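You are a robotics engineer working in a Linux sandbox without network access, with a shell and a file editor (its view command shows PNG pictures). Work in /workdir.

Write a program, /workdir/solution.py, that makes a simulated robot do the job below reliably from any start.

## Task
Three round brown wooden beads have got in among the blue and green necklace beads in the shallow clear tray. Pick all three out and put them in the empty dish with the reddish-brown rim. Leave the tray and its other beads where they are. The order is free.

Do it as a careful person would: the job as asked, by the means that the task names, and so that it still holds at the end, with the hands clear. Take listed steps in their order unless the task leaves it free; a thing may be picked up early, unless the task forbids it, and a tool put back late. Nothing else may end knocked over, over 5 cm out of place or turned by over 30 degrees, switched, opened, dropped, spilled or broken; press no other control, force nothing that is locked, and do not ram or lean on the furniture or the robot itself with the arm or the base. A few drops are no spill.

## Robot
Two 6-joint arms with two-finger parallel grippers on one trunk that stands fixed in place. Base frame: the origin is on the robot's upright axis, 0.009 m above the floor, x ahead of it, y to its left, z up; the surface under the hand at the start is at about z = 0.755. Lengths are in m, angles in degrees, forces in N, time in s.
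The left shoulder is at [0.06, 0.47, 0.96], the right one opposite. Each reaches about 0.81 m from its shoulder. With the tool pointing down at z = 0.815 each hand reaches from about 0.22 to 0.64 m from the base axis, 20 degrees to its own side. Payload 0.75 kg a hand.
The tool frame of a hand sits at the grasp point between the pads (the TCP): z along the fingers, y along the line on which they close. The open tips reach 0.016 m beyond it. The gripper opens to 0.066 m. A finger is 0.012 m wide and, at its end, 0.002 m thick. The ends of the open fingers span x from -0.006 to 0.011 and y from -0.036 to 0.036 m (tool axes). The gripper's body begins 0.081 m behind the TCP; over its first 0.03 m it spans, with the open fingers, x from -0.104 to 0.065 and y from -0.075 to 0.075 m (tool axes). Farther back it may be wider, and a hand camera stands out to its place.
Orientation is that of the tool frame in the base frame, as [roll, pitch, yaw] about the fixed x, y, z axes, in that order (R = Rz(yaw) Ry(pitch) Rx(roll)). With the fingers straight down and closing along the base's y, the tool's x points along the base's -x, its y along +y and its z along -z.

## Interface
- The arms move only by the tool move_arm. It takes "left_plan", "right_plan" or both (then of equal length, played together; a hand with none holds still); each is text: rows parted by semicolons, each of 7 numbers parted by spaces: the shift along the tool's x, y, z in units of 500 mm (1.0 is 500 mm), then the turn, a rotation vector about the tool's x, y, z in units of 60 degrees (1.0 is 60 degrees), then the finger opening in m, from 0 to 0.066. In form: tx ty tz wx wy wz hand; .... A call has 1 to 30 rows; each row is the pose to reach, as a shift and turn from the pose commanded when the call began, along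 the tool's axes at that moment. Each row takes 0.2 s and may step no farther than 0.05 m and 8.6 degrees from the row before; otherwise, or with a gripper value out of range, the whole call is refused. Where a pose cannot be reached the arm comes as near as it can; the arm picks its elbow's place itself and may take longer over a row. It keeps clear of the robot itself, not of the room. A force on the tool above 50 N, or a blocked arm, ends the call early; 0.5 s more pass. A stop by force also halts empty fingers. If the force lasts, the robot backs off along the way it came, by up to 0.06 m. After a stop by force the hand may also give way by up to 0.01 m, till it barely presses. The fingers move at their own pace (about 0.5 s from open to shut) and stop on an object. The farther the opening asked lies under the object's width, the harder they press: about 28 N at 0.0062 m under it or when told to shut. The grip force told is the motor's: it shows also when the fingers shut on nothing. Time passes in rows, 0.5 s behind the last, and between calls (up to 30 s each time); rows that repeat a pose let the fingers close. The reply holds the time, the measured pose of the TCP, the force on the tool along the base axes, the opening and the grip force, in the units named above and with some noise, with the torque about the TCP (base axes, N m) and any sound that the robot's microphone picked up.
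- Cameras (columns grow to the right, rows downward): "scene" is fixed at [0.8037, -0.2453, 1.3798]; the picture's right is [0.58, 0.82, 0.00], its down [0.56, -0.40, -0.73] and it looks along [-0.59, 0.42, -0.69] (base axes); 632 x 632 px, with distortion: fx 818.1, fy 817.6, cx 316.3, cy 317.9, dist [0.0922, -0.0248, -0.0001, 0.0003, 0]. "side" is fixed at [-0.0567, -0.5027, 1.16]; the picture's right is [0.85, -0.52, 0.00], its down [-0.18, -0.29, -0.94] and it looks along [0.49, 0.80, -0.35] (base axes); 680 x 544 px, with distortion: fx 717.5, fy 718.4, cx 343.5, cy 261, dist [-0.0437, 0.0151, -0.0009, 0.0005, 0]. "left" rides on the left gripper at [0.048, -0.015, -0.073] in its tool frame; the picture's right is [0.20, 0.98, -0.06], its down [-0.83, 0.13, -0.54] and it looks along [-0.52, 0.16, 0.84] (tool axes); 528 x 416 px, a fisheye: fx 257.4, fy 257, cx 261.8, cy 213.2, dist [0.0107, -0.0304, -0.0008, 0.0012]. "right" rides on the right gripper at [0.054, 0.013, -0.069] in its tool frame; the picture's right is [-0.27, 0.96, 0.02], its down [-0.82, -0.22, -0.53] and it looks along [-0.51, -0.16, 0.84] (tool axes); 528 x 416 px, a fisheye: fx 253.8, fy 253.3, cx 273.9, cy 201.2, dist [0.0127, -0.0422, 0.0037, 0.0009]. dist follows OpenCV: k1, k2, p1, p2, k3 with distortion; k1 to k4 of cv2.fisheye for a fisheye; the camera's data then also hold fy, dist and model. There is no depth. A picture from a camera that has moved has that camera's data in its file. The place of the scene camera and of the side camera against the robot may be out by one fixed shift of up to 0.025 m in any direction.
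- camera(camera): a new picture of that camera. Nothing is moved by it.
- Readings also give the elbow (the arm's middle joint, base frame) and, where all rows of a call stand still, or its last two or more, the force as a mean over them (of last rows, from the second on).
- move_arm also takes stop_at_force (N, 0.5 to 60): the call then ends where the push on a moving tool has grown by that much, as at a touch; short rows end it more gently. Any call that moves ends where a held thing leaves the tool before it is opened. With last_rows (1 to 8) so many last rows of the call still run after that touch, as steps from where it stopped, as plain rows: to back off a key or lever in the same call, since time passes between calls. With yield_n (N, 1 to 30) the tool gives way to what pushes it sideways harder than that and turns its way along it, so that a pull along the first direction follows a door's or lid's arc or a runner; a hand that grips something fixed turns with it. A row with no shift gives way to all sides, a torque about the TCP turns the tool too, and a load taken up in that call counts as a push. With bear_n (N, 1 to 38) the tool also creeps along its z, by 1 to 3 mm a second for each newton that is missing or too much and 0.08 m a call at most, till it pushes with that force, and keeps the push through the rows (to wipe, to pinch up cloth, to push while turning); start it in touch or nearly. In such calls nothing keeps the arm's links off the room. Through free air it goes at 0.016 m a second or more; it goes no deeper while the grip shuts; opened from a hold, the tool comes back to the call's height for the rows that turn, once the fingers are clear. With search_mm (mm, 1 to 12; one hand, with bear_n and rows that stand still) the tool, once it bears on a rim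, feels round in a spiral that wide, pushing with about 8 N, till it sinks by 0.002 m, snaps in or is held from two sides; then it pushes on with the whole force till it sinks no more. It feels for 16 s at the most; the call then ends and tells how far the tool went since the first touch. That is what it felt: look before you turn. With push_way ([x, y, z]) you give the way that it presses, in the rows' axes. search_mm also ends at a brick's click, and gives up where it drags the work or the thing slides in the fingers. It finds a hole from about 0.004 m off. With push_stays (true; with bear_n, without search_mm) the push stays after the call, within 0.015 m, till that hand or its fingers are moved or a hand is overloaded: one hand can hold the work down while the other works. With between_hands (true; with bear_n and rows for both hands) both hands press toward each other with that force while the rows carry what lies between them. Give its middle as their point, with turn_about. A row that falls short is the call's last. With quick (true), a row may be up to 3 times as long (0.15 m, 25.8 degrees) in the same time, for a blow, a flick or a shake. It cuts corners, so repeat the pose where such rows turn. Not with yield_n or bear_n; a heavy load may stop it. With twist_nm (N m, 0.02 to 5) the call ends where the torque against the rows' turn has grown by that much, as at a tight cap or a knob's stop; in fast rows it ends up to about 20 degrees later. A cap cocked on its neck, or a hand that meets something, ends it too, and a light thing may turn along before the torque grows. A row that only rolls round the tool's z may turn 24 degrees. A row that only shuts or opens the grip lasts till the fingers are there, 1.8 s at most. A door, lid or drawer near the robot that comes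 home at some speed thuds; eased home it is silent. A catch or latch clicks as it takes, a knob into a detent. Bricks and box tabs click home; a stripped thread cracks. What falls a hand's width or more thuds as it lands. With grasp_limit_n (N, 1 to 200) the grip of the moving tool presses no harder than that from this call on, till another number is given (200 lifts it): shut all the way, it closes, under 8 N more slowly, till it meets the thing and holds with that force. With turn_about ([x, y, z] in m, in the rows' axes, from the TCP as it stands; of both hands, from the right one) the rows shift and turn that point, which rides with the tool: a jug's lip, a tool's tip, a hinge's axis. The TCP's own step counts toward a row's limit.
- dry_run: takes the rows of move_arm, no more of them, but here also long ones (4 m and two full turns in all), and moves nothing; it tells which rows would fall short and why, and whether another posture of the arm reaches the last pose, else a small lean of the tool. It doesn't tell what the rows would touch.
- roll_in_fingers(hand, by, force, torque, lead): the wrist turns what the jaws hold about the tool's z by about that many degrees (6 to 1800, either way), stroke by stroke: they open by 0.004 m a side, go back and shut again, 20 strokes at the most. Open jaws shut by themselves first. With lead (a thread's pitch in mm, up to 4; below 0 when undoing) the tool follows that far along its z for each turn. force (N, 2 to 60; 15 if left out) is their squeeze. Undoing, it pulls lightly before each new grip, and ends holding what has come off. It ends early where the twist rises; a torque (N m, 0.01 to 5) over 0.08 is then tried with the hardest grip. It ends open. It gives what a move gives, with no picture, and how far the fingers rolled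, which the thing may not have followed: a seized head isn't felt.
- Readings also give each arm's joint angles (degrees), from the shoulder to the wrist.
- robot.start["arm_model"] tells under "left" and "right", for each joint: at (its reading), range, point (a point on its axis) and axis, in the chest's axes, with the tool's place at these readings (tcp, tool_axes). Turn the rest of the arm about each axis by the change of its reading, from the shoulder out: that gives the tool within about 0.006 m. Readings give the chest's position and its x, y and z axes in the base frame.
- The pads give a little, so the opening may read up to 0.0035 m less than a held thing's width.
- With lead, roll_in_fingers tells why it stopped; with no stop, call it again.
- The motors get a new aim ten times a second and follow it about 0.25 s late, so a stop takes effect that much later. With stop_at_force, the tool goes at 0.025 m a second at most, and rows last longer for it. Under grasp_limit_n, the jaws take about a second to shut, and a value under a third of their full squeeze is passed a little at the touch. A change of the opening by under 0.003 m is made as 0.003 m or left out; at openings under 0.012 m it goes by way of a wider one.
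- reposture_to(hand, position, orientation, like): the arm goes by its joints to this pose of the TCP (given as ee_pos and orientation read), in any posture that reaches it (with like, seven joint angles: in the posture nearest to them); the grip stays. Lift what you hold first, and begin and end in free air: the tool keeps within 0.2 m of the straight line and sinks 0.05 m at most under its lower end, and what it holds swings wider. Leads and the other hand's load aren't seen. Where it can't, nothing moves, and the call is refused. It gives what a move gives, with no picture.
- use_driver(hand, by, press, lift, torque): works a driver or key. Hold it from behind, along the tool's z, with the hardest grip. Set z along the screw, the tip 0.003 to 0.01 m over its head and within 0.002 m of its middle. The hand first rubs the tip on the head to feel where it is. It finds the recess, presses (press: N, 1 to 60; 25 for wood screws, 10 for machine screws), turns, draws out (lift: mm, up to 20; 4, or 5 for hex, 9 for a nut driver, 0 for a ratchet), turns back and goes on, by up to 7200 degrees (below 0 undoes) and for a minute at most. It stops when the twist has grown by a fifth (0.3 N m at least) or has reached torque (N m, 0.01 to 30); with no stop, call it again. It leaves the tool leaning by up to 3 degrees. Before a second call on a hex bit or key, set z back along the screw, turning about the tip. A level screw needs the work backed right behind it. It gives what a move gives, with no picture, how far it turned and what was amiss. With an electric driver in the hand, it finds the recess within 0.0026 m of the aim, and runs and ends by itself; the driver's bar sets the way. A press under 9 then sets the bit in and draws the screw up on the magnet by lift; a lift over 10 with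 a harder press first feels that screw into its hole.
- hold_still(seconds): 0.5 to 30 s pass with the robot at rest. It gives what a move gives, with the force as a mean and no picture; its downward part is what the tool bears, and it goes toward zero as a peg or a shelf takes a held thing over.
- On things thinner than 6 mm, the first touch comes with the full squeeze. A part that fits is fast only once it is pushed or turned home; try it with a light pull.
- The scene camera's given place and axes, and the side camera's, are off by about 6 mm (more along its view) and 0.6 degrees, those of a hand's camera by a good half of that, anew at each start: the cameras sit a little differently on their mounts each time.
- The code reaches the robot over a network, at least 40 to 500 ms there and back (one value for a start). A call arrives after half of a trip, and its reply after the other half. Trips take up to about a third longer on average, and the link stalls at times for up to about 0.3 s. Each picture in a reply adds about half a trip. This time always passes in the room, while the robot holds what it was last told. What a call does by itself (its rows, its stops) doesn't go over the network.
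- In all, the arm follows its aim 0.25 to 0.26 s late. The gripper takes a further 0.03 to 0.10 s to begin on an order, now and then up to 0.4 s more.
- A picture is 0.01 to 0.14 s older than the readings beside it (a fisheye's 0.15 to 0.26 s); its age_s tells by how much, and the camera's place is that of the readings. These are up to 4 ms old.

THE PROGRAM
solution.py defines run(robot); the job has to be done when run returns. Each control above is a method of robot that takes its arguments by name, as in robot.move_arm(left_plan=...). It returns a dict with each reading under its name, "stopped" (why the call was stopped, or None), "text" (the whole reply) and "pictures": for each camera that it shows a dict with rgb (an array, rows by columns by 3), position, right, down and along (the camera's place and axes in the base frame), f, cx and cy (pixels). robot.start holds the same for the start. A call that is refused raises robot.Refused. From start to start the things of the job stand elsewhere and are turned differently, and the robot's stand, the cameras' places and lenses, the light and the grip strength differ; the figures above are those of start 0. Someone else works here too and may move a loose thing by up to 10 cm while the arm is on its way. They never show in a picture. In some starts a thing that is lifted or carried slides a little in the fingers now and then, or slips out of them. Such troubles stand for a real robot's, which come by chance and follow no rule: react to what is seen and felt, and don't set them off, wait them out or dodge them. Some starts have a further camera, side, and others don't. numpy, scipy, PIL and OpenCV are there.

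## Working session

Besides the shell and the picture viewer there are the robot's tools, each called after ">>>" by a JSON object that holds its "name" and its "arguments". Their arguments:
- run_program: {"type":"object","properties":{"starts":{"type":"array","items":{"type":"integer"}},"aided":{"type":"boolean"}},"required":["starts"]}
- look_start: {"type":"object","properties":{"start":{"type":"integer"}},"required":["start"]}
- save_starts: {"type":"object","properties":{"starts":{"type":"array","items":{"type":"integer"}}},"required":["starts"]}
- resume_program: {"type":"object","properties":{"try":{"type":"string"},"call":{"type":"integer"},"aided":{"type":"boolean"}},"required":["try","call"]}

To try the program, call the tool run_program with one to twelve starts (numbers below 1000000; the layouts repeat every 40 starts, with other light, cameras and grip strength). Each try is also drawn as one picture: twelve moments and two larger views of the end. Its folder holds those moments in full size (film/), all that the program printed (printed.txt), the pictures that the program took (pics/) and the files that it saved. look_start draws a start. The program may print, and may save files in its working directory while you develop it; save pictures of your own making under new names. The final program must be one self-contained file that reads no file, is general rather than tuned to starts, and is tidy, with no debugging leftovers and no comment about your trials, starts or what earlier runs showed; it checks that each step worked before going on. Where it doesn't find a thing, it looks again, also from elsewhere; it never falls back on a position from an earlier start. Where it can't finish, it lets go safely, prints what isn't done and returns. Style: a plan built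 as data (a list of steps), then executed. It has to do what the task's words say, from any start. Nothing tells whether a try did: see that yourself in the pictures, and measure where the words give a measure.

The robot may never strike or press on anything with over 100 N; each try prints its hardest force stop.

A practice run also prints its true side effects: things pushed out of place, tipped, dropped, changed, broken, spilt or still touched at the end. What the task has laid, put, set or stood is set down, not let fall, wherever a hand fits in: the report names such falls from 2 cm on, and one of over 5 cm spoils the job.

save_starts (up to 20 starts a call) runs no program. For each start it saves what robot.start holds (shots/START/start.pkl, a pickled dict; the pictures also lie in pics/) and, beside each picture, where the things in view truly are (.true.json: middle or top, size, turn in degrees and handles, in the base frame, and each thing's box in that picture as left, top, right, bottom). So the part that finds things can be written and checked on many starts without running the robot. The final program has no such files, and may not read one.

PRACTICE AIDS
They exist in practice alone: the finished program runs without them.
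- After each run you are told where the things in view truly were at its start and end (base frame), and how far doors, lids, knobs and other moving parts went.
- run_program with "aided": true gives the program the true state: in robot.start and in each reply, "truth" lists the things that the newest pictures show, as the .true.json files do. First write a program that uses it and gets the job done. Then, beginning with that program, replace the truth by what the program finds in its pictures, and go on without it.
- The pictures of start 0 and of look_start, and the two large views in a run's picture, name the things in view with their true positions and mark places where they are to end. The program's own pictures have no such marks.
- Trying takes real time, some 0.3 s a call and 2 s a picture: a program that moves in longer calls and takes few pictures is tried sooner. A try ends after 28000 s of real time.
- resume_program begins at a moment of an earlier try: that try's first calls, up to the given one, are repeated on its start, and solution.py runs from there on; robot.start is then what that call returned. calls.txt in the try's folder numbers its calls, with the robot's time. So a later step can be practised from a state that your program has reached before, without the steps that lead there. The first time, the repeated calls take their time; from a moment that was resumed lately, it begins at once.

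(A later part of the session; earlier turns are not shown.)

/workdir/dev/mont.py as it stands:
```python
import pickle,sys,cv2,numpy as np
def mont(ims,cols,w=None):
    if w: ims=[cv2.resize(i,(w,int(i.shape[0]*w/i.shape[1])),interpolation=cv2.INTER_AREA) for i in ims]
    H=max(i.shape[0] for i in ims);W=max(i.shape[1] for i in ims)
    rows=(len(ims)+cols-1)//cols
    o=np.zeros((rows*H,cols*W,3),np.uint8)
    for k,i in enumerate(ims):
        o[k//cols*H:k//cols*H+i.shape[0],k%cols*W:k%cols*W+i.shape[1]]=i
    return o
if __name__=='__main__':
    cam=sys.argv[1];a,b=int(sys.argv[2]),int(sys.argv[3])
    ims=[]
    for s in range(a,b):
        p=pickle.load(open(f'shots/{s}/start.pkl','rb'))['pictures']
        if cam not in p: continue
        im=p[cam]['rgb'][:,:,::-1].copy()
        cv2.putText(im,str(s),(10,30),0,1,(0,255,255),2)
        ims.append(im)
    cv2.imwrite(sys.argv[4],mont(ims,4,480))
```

View /workdir/dev/m_scene.png

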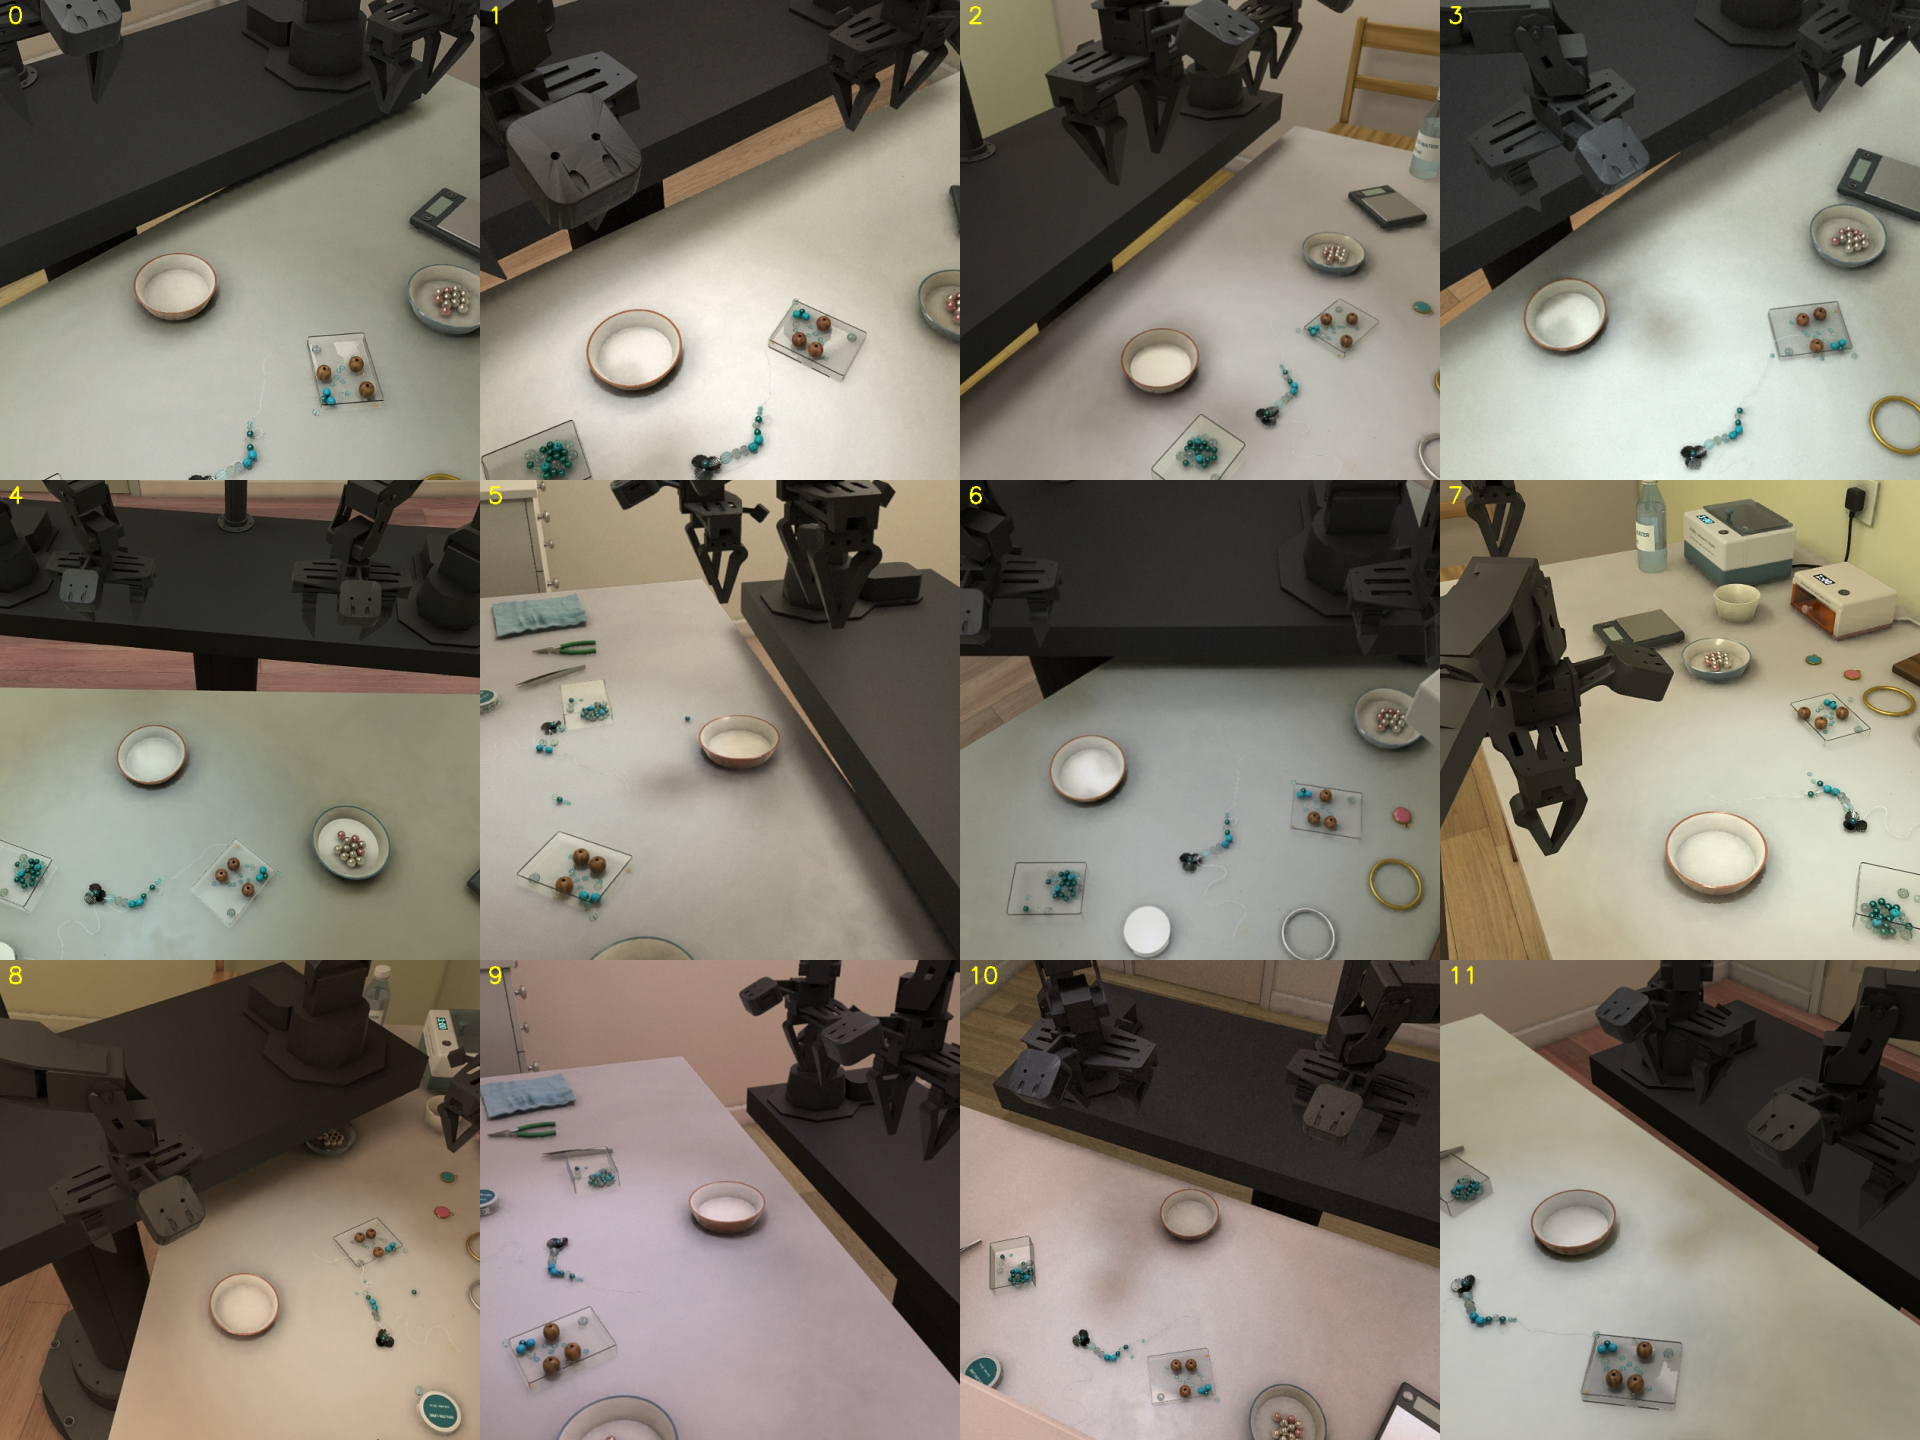

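View /workdir/dev/m_left.png

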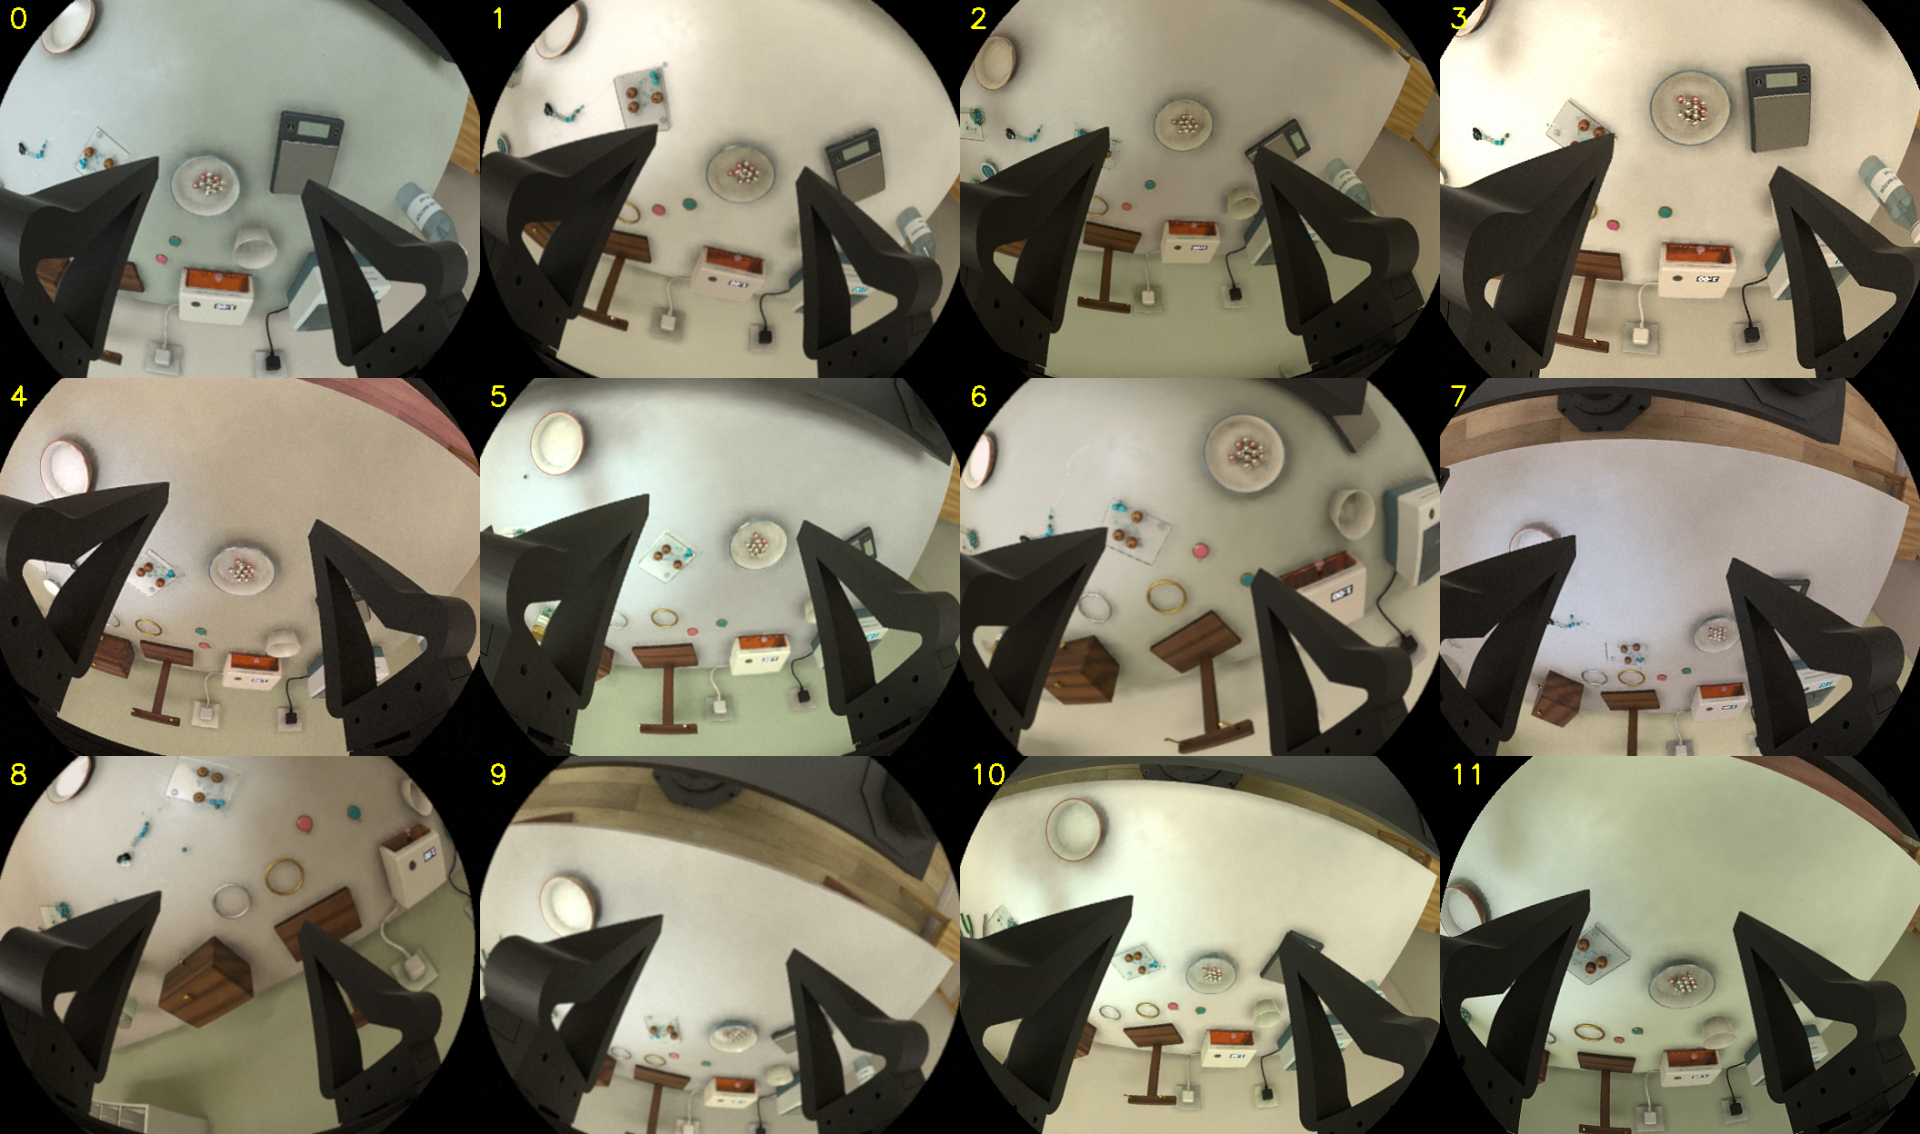

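```bash
cd /workdir; cat > dev/truth.py <<'E'
import json,glob,pickle,numpy as np
def truth(s):
    out={}
    for f in glob.glob(f'/workdir/shots/{s}/pics/*.true.json'):
        for t in json.load(open(f))['things']:
            key=(t['name'],tuple(t.get('centre',t.get('top'))))
            out[key]=t
    return list(out.values())
if __name__=='__main__':
  import sys
  for s in range(int(sys.argv[1]),int(sys.argv[2])):
    T=truth(s); st=pickle.load(open(f'shots/{s}/start.pkl','rb'))
    b=[t for t in T if t['name']=='wooden bead']; tr=[t for t in T if t['name']=='bead tray'][0]; d=[t for t in T if t['name']=='sorting dish'][0]
    a=np.radians(tr['yaw']);R=np.array([[np.cos(a),np.sin(a)],[-np.sin(a),np.cos(a)]])
    print(s,'tray',tr['centre'],tr['size'],tr['yaw'],'dish',d['top'],d['size'],'bead',b[0]['size'][0],[list(map(int,np.round(1000*R@(np.array(x['centre'][:2])-tr['centre'][:2])))) for x in b],'L',st['left_ee_pos'],'R',st['right_ee_pos'],'side' in st['pictures'])
E
python3 dev/truth.py 0 20; python3 - <<'E'
import pickle,numpy as np
from scipy.spatial.transform import Rotation as Ro
np.set_printoptions(precision=3,suppress=True)
for s in range(20):
    st=pickle.load(open(f'/workdir/shots/{s}/start.pkl','rb'))
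    for h in ['left']:
        p=st['pictures'][h];R=Ro.from_euler('xyz',st[h+'_orientation'],degrees=True).as_matrix()
        print(s,h,st[h+'_orientation'],R.T@(p['position']-st[h+'_ee_pos']),R.T@p['along'],p['f'],p['rgb'].shape,p['model'],st['pictures']['scene']['rgb'].shape,st['pictures']['scene']['position'],st['pictures']['scene']['f'],st['chest position'],st['arm_model']['left']['point'][0])
E
```

```text
0 tray [0.527, 0.096, 0.762] [0.094, 0.07, 0.014] -30.0 dish [0.308, 0.003, 0.759] [0.065, 0.065] bead 0.017 [[3, -24], [-5, 16], [29, 19]] L [0.4006, 0.2802, 1.0021] R [0.2794, -0.0777, 1.0608] True
1 tray [0.465, -0.002, 0.702] [0.095, 0.071, 0.015] -161.0 dish [0.344, -0.18, 0.698] [0.066, 0.066] bead 0.017 [[3, -24], [-5, 16], [17, 13]] L [0.4004, 0.1188, 0.9411] R [0.4399, -0.284, 1.0229] True
2 tray [0.532, 0.014, 0.732] [0.092, 0.068, 0.014] -105.0 dish [0.346, -0.179, 0.729] [0.063, 0.063] bead 0.017 [[3, -23], [-24, 2], [20, 21]] L [0.3302, 0.1282, 1.0374] R [0.3597, -0.2141, 1.0585] True
3 tray [0.49, 0.168, 0.719] [0.092, 0.069, 0.014] 59.0 dish [0.279, -0.062, 0.716] [0.064, 0.064] bead 0.017 [[4, -23], [-5, 16], [19, 21]] L [0.3721, 0.2902, 0.972] R [0.2887, -0.0201, 0.9636] True
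4 tray [0.656, 0.099, 0.793] [0.105, 0.079, 0.016] 147.0 dish [0.458, -0.067, 0.789] [0.073, 0.073] bead 0.019 [[4, -26], [-6, 18], [19, 15]] L [0.3549, 0.2221, 1.0301] R [0.3264, -0.1365, 0.9961] True
5 tray [0.524, 0.054, 0.752] [0.103, 0.077, 0.016] 144.0 dish [0.289, -0.149, 0.748] [0.071, 0.071] bead 0.019 [[3, -26], [-5, 17], [19, 14]] L [0.2751, 0.0939, 1.0723] R [0.3273, -0.1357, 1.0073] True
6 tray [0.422, 0.417, 0.733] [0.092, 0.069, 0.014] -100.0 dish [0.359, 0.09, 0.729] [0.064, 0.064] bead 0.017 [[3, -23], [-5, 15], [17, 13]] L [0.3396, 0.4667, 0.9722] R [0.2887, 0.0142, 0.9335] True
7 tray [0.746, 0.262, 0.807] [0.104, 0.077, 0.016] 93.0 dish [0.482, 0.067, 0.803] [0.071, 0.071] bead 0.019 [[3, -26], [-6, 17], [25, 28]] L [0.3124, 0.2793, 1.1397] R [0.2897, 0.0017, 1.0085] True
8 tray [0.337, 0.364, 0.657] [0.092, 0.069, 0.014] 85.0 dish [0.324, 0.127, 0.653] [0.063, 0.063] bead 0.017 [[4, -23], [-4, 16], [17, 13]] L [0.3975, 0.4162, 0.9214] R [0.2884, 0.0046, 0.894] True
9 tray [0.704, 0.166, 0.877] [0.105, 0.079, 0.016] 15.0 dish [0.426, -0.044, 0.873] [0.073, 0.073] bead 0.019 [[4, -27], [-5, 18], [23, 24]] L [0.2966, 0.195, 1.1059] R [0.2784, -0.0818, 1.0823] True
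10 tray [0.54, -0.037, 0.762] [0.092, 0.068, 0.014] 121.0 dish [0.277, -0.135, 0.759] [0.063, 0.063] bead 0.017 [[2, -23], [-5, 15], [17, 12]] L [0.2817, 0.0685, 1.0482] R [0.3599, -0.2138, 1.0651] True
11 tray [0.536, 0.029, 0.831] [0.104, 0.077, 0.016] -47.0 dish [0.462, -0.21, 0.827] [0.072, 0.072] bead 0.019 [[-9, -26], [-6, 17], [19, 15]] L [0.3364, 0.1119, 1.0354] R [0.3189, -0.1543, 1.0363] True
12 tray [0.408, 0.06, 0.737] [0.092, 0.069, 0.014] -14.0 dish [0.314, -0.133, 0.733] [0.064, 0.064] bead 0.017 [[4, -24], [-8, 23], [17, 13]] L [0.3596, 0.2129, 0.9799] R [0.3259, -0.1394, 1.0355] True
13 tray [0.265, 0.105, 0.721] [0.093, 0.07, 0.014] 58.0 dish [0.414, 0.388, 0.718] [0.064, 0.064] bead 0.017 [[4, -23], [-5, 16], [23, 24]] L [0.3942, 0.422, 0.9633] R [0.2891, 0.0065, 0.9217] True
14 tray [0.491, 0.07, 0.766] [0.105, 0.078, 0.016] 150.0 dish [0.326, -0.183, 0.762] [0.072, 0.072] bead 0.019 [[4, -27], [-6, 18], [19, 15]] L [0.2742, 0.0962, 1.0772] R [0.3131, -0.165, 1.0774] True
15 tray [0.43, 0.383, 0.676] [0.093, 0.07, 0.014] -72.0 dish [0.343, 0.216, 0.672] [0.064, 0.064] bead 0.017 [[4, -24], [-5, 15], [18, 12]] L [0.3088, 0.3884, 0.9335] R [0.2838, 0.0516, 0.895] True
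16 tray [0.481, 0.008, 0.705] [0.096, 0.072, 0.015] -9.0 dish [0.359, -0.064, 0.701] [0.066, 0.066] bead 0.017 [[4, -25], [-4, 15], [27, 17]] L [0.4151, 0.1789, 0.9286] R [0.3933, -0.1406, 0.9772] True
17 tray [0.388, -0.078, 0.753] [0.094, 0.07, 0.014] 70.0 dish [0.315, -0.242, 0.75] [0.065, 0.065] bead 0.017 [[4, -24], [-5, 15], [26, 20]] L [0.3524, 0.026, 0.9539] R [0.3567, -0.2992, 1.0186] True
18 tray [0.452, 0.069, 0.732] [0.092, 0.069, 0.014] -23.0 dish [0.279, -0.179, 0.729] [0.064, 0.064] bead 0.017 [[3, -24], [-30, 10], [17, 13]] L [0.2688, 0.1092, 1.0624] R [0.3764, -0.1819, 0.9777] True
19 tray [0.482, -0.035, 0.747] [0.103, 0.077, 0.016] 50.0 dish [0.266, -0.188, 0.743] [0.071, 0.071] bead 0.019 [[3, -26], [-6, 18], [19, 15]] L [0.2858, 0.0504, 1.0561] R [0.3488, -0.2314, 1.0372] True
0 left [179.6, -0.6, 179.9] [ 0.048 -0.013 -0.073] [-0.517  0.154  0.842] 257.4 (416, 528, 3) fisheye (632, 632, 3) [ 0.804 -0.245  1.38 ] 818.1 [0.0, 0.0, 0.9601] [0.06, 0.47, -0.048]
1 left [179.3, -0.6, 179.8] [ 0.048 -0.007 -0.068] [-0.631  0.136  0.764] 255.1 (416, 528, 3) fisheye (632, 632, 3) [ 0.744 -0.383  1.334] 836.1 [0.0001, -0.0, 0.9599] [0.06, 0.47, -0.048]
2 left [179.3, -0.5, 180.0] [ 0.056 -0.009 -0.07 ] [-0.63   0.165  0.759] 258.0 (416, 528, 3) fisheye (632, 632, 3) [ 0.639 -0.564  1.296] 680.5 [0.0, -0.0003, 0.9599] [0.06, 0.47, -0.048]
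3 left [179.7, -0.6, -180.0] [ 0.045 -0.017 -0.07 ] [-0.586  0.128  0.8  ] 274.9 (416, 528, 3) fisheye (632, 632, 3) [ 0.704 -0.206  1.466] 844.5 [0.0, -0.0001, 0.96] [0.06, 0.47, -0.0481]
4 left [179.5, -0.5, 180.0] [ 0.049 -0.009 -0.073] [-0.605  0.118  0.788] 251.5 (416, 528, 3) fisheye (632, 632, 3) [0.908 0.128 1.545] 660.3 [-0.0001, 0.0, 0.96] [0.06, 0.47, -0.048]
5 left [179.4, -0.3, 180.0] [ 0.046 -0.012 -0.068] [-0.603  0.137  0.786] 267.2 (416, 528, 3) fisheye (632, 632, 3) [0.474 0.591 1.282] 829.8 [0.0001, -0.0001, 0.96] [0.06, 0.47, -0.0481]
6 left [-179.9, -0.6, 180.0] [ 0.059 -0.012 -0.073] [-0.497  0.193  0.846] 265.6 (416, 528, 3) fisheye (632, 632, 3) [0.78  0.258 1.486] 803.7 [0.0, 0.0001, 0.9601] [0.06, 0.47, -0.0481]
7 left [179.5, -0.5, -179.9] [ 0.051 -0.006 -0.074] [-0.521  0.12   0.845] 267.5 (416, 528, 3) fisheye (632, 632, 3) [ 0.267 -0.421  1.409] 870.1 [0.0001, 0.0001, 0.96] [0.06, 0.47, -0.0481]
8 left [180.0, -0.6, 180.0] [ 0.049 -0.011 -0.072] [-0.577  0.153  0.802] 261.2 (416, 528, 3) fisheye (632, 632, 3) [ 0.643 -0.101  1.364] 679.6 [-0.0002, 0.0, 0.96] [0.06, 0.47, -0.0481]
9 left [179.5, -0.4, 180.0] [ 0.058 -0.013 -0.073] [-0.534  0.116  0.838] 239.3 (416, 528, 3) fisheye (632, 632, 3) [0.695 0.695 1.436] 794.5 [-0.0, 0.0001, 0.96] [0.06, 0.47, -0.048]
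10 left [179.3, -0.4, 179.9] [ 0.05  -0.016 -0.069] [-0.559  0.148  0.816] 247.1 (416, 528, 3) fisheye (632, 632, 3) [0.759 0.074 1.516] 667.1 [-0.0001, 0.0002, 0.96] [0.06, 0.47, -0.0481]
11 left [179.4, -0.5, 179.9] [ 0.052 -0.009 -0.072] [-0.605  0.229  0.762] 251.2 (416, 528, 3) fisheye (632, 632, 3) [0.735 0.348 1.447] 783.0 [-0.0001, -0.0002, 0.9601] [0.06, 0.47, -0.048]
12 left [179.6, -0.5, -180.0] [ 0.055 -0.009 -0.07 ] [-0.534  0.141  0.833] 267.8 (416, 528, 3) fisheye (632, 632, 3) [-0.115  0.401  1.356] 696.9 [-0.0001, 0.0, 0.9603] [0.06, 0.47, -0.048]
13 left [179.9, -0.6, 179.9] [ 0.046 -0.014 -0.069] [-0.539  0.204  0.817] 256.0 (416, 528, 3) fisheye (632, 632, 3) [0.154 0.878 1.147] 793.8 [-0.0001, 0.0, 0.9602] [0.06, 0.47, -0.0481]
14 left [179.4, -0.3, 179.9] [ 0.048 -0.011 -0.068] [-0.592  0.221  0.775] 242.4 (416, 528, 3) fisheye (632, 632, 3) [ 0.754 -0.246  1.482] 748.3 [0.0001, 0.0002, 0.9602] [0.06, 0.47, -0.048]
15 left [179.9, -0.6, -179.9] [ 0.049 -0.013 -0.068] [-0.623  0.163  0.765] 259.0 (416, 528, 3) fisheye (632, 632, 3) [ 1.148 -0.155  1.365] 844.5 [-0.0, 0.0, 0.9602] [0.06, 0.47, -0.048]
16 left [179.5, -0.7, 180.0] [ 0.048 -0.015 -0.068] [-0.598  0.091  0.797] 244.8 (416, 528, 3) fisheye (632, 632, 3) [0.664 0.366 1.368] 861.5 [-0.0, 0.0001, 0.96] [0.06, 0.47, -0.0481]
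17 left [179.3, -0.6, 179.9] [ 0.055 -0.019 -0.072] [-0.527  0.182  0.83 ] 240.6 (416, 528, 3) fisheye (632, 632, 3) [-0.196 -0.401  1.352] 821.6 [0.0001, 0.0001, 0.96] [0.06, 0.47, -0.048]
18 left [179.4, -0.5, 180.0] [ 0.056 -0.008 -0.072] [-0.536  0.102  0.838] 252.1 (416, 528, 3) fisheye (632, 632, 3) [0.592 0.33  1.443] 701.6 [-0.0, 0.0001, 0.9601] [0.06, 0.47, -0.048]
19 left [179.2, -0.4, 179.9] [ 0.044 -0.017 -0.07 ] [-0.591  0.173  0.788] 254.9 (416, 528, 3) fisheye (632, 632, 3) [ 0.706 -0.112  1.504] 642.8 [-0.0001, 0.0, 0.9599] [0.06, 0.47, -0.048]
```

>>> {"name": "save_starts", "arguments": {"starts": [20,21,22,23,24,25,26,27,28,29,30,31,32,33,34,35,36,37,38,39]}}

```text
shots/20: start.pkl, pics/000_scene.true.json, pics/000_right.true.json, pics/000_left.true.json, pics/000_side.true.json
shots/21: start.pkl, pics/000_scene.true.json, pics/000_right.true.json, pics/000_left.true.json, pics/000_side.true.json
shots/22: start.pkl, pics/000_scene.true.json, pics/000_right.true.json, pics/000_left.true.json, pics/000_side.true.json
shots/23: start.pkl, pics/000_scene.true.json, pics/000_right.true.json, pics/000_left.true.json, pics/000_side.true.json
shots/24: start.pkl, pics/000_scene.true.json, pics/000_right.true.json, pics/000_left.true.json, pics/000_side.true.json
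shots/25: start.pkl, pics/000_scene.true.json, pics/000_right.true.json, pics/000_left.true.json, pics/000_side.true.json
shots/26: start.pkl, pics/000_scene.true.json, pics/000_right.true.json, pics/000_left.true.json, pics/000_side.true.json
shots/27: start.pkl, pics/000_scene.true.json, pics/000_right.true.json, pics/000_left.true.json, pics/000_side.true.json
shots/28: start.pkl, pics/000_scene.true.json, pics/000_right.true.json, pics/000_left.true.json, pics/000_side.true.json
shots/29: start.pkl, pics/000_scene.true.json, pics/000_right.true.json, pics/000_left.true.json, pics/000_side.true.json
shots/30: start.pkl, pics/000_scene.true.json, pics/000_right.true.json, pics/000_left.true.json, pics/000_side.true.json
shots/31: start.pkl, pics/000_scene.true.json, pics/000_right.true.json, pics/000_left.true.json, pics/000_side.true.json
shots/32: start.pkl, pics/000_scene.true.json, pics/000_right.true.json, pics/000_left.true.json, pics/000_side.true.json
shots/33: start.pkl, pics/000_scene.true.json, pics/000_right.true.json, pics/000_left.true.json, pics/000_side.true.json
shots/34: start.pkl, pics/000_scene.true.json, pics/000_right.true.json, pics/000_left.true.json, pics/000_side.true.json
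shots/35: start.pkl, pics/000_scene.true.json, pics/000_right.true.json, pics/000_left.true.json, pics/000_side.true.json
shots/36: start.pkl, pics/000_scene.true.json, pics/000_right.true.json, pics/000_left.true.json, pics/000_side.true.json
shots/37: start.pkl, pics/000_scene.true.json, pics/000_right.true.json, pics/000_left.true.json, pics/000_side.true.json
shots/38: start.pkl, pics/000_scene.true.json, pics/000_right.true.json, pics/000_left.true.json, pics/000_side.true.json
shots/39: start.pkl, pics/000_scene.true.json, pics/000_right.true.json, pics/000_left.true.json, pics/000_side.true.json
```

```bash
cd /workdir; python3 dev/truth.py 20 40; python3 dev/mont.py scene 12 24 dev/m_scene2.png; python3 dev/mont.py scene 24 40 dev/m_scene3.png
```

```text
20 tray [0.485, 0.05, 0.735] [0.091, 0.068, 0.014] 111.0 dish [0.284, -0.095, 0.732] [0.062, 0.062] bead 0.016 [[3, -23], [-5, 15], [19, 18]] L [0.3278, 0.1347, 1.0378] R [0.3227, -0.1448, 1.0172] True
21 tray [0.53, 0.106, 0.669] [0.095, 0.071, 0.014] 98.0 dish [0.247, 0.051, 0.666] [0.065, 0.065] bead 0.017 [[4, -24], [-5, 16], [17, 14]] L [0.4491, 0.3319, 0.9859] R [0.2808, -0.0728, 0.9622] True
22 tray [0.412, 0.454, 0.742] [0.095, 0.071, 0.015] 160.0 dish [0.328, 0.161, 0.739] [0.066, 0.066] bead 0.017 [[4, -24], [-5, 15], [29, 20]] L [0.3551, 0.4681, 1.0347] R [0.2903, 0.0008, 1.0508] True
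23 tray [0.412, 0.437, 0.749] [0.095, 0.071, 0.014] 169.0 dish [0.326, 0.174, 0.746] [0.065, 0.065] bead 0.017 [[3, -25], [-5, 15], [17, 12]] L [0.37, 0.4018, 1.0586] R [0.3954, -0.4703, 1.0363] True
24 tray [0.464, 0.099, 0.697] [0.094, 0.07, 0.014] 166.0 dish [0.297, -0.168, 0.693] [0.064, 0.064] bead 0.017 [[4, -24], [-1, 24], [32, 18]] L [0.3608, 0.2123, 1.0142] R [0.3921, -0.1455, 0.9637] True
25 tray [0.52, -0.017, 0.733] [0.092, 0.069, 0.014] 109.0 dish [0.296, -0.018, 0.73] [0.063, 0.063] bead 0.017 [[4, -23], [-4, 15], [17, 12]] L [0.331, 0.1272, 1.0499] R [0.2678, -0.1113, 1.0646] True
26 tray [0.433, 0.104, 0.709] [0.093, 0.07, 0.014] 143.0 dish [0.293, -0.1, 0.706] [0.064, 0.064] bead 0.017 [[3, -24], [-5, 15], [17, 13]] L [0.4174, 0.2603, 1.0036] R [0.3968, -0.1309, 0.9587] True
27 tray [0.593, -0.458, 0.776] [0.095, 0.071, 0.014] -177.0 dish [0.424, -0.426, 0.773] [0.065, 0.065] bead 0.017 [[4, -24], [-4, 15], [18, 13]] L [0.2876, -0.0351, 0.9773] R [0.2615, -0.359, 1.0415] True
28 tray [0.455, -0.1, 0.797] [0.096, 0.072, 0.015] 119.0 dish [0.562, 0.1, 0.794] [0.066, 0.066] bead 0.017 [[-6, -25], [-5, 15], [18, 13]] L [0.2835, 0.0609, 1.0764] R [0.294, -0.1976, 1.127] True
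29 tray [0.566, 0.11, 0.875] [0.105, 0.078, 0.016] 12.0 dish [0.484, -0.022, 0.871] [0.072, 0.072] bead 0.019 [[3, -27], [-6, 17], [18, 14]] L [0.2936, 0.1987, 1.1458] R [0.2841, -0.0606, 1.0809] True
30 tray [0.633, 0.109, 0.859] [0.103, 0.077, 0.016] -38.0 dish [0.471, 0.036, 0.856] [0.071, 0.071] bead 0.019 [[3, -26], [-6, 17], [24, 24]] L [0.3551, 0.2223, 1.0662] R [0.2869, -0.0465, 1.0901] True
31 tray [0.573, 0.11, 0.746] [0.096, 0.071, 0.015] -113.0 dish [0.323, -0.117, 0.743] [0.066, 0.066] bead 0.017 [[3, -25], [-5, 15], [17, 13]] L [0.3791, 0.1761, 0.9719] R [0.3451, -0.0777, 0.9712] True
32 tray [0.549, 0.175, 0.734] [0.101, 0.075, 0.015] -164.0 dish [0.374, -0.142, 0.73] [0.07, 0.07] bead 0.018 [[3, -25], [-5, 17], [36, 23]] L [0.4701, 0.3565, 1.0038] R [0.3373, -0.1063, 0.9748] True
33 tray [0.499, 0.141, 0.738] [0.101, 0.076, 0.015] 142.0 dish [0.343, -0.13, 0.734] [0.07, 0.07] bead 0.018 [[4, -26], [-5, 16], [33, 17]] L [0.3708, 0.2605, 1.0169] R [0.2849, -0.0507, 1.0245] True
34 tray [0.561, 0.054, 0.872] [0.106, 0.079, 0.016] -60.0 dish [0.416, -0.026, 0.869] [0.073, 0.073] bead 0.019 [[4, -28], [-6, 17], [26, 21]] L [0.2613, 0.1267, 1.079] R [0.2651, -0.1176, 1.1076] True
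35 tray [0.576, 0.05, 0.751] [0.102, 0.076, 0.016] -167.0 dish [0.334, -0.184, 0.747] [0.07, 0.07] bead 0.018 [[3, -25], [-5, 17], [31, 22]] L [0.3891, 0.1536, 0.9533] R [0.3176, -0.1575, 1.0625] True
36 tray [0.384, 0.403, 0.671] [0.091, 0.068, 0.014] -124.0 dish [0.3, 0.099, 0.668] [0.063, 0.063] bead 0.016 [[3, -24], [-5, 15], [16, 12]] L [0.4126, 0.4339, 0.9487] R [0.2838, 0.0508, 0.8691] True
37 tray [0.465, 0.03, 0.762] [0.103, 0.077, 0.016] 104.0 dish [0.319, -0.021, 0.759] [0.071, 0.071] bead 0.019 [[4, -27], [-5, 17], [30, 24]] L [0.321, 0.1499, 1.0091] R [0.3221, -0.148, 1.0615] True
38 tray [0.268, 0.192, 0.703] [0.091, 0.068, 0.014] 31.0 dish [0.401, 0.498, 0.7] [0.063, 0.063] bead 0.016 [[4, -23], [-4, 14], [17, 12]] L [0.3717, 0.4417, 0.9514] R [0.2885, 0.0196, 0.9339] True
39 tray [0.666, -0.326, 0.785] [0.095, 0.071, 0.015] -10.0 dish [0.43, -0.35, 0.781] [0.066, 0.066] bead 0.017 [[3, -24], [-5, 16], [17, 13]] L [0.2888, -0.0254, 0.9867] R [0.3152, -0.4188, 1.0432] True
```

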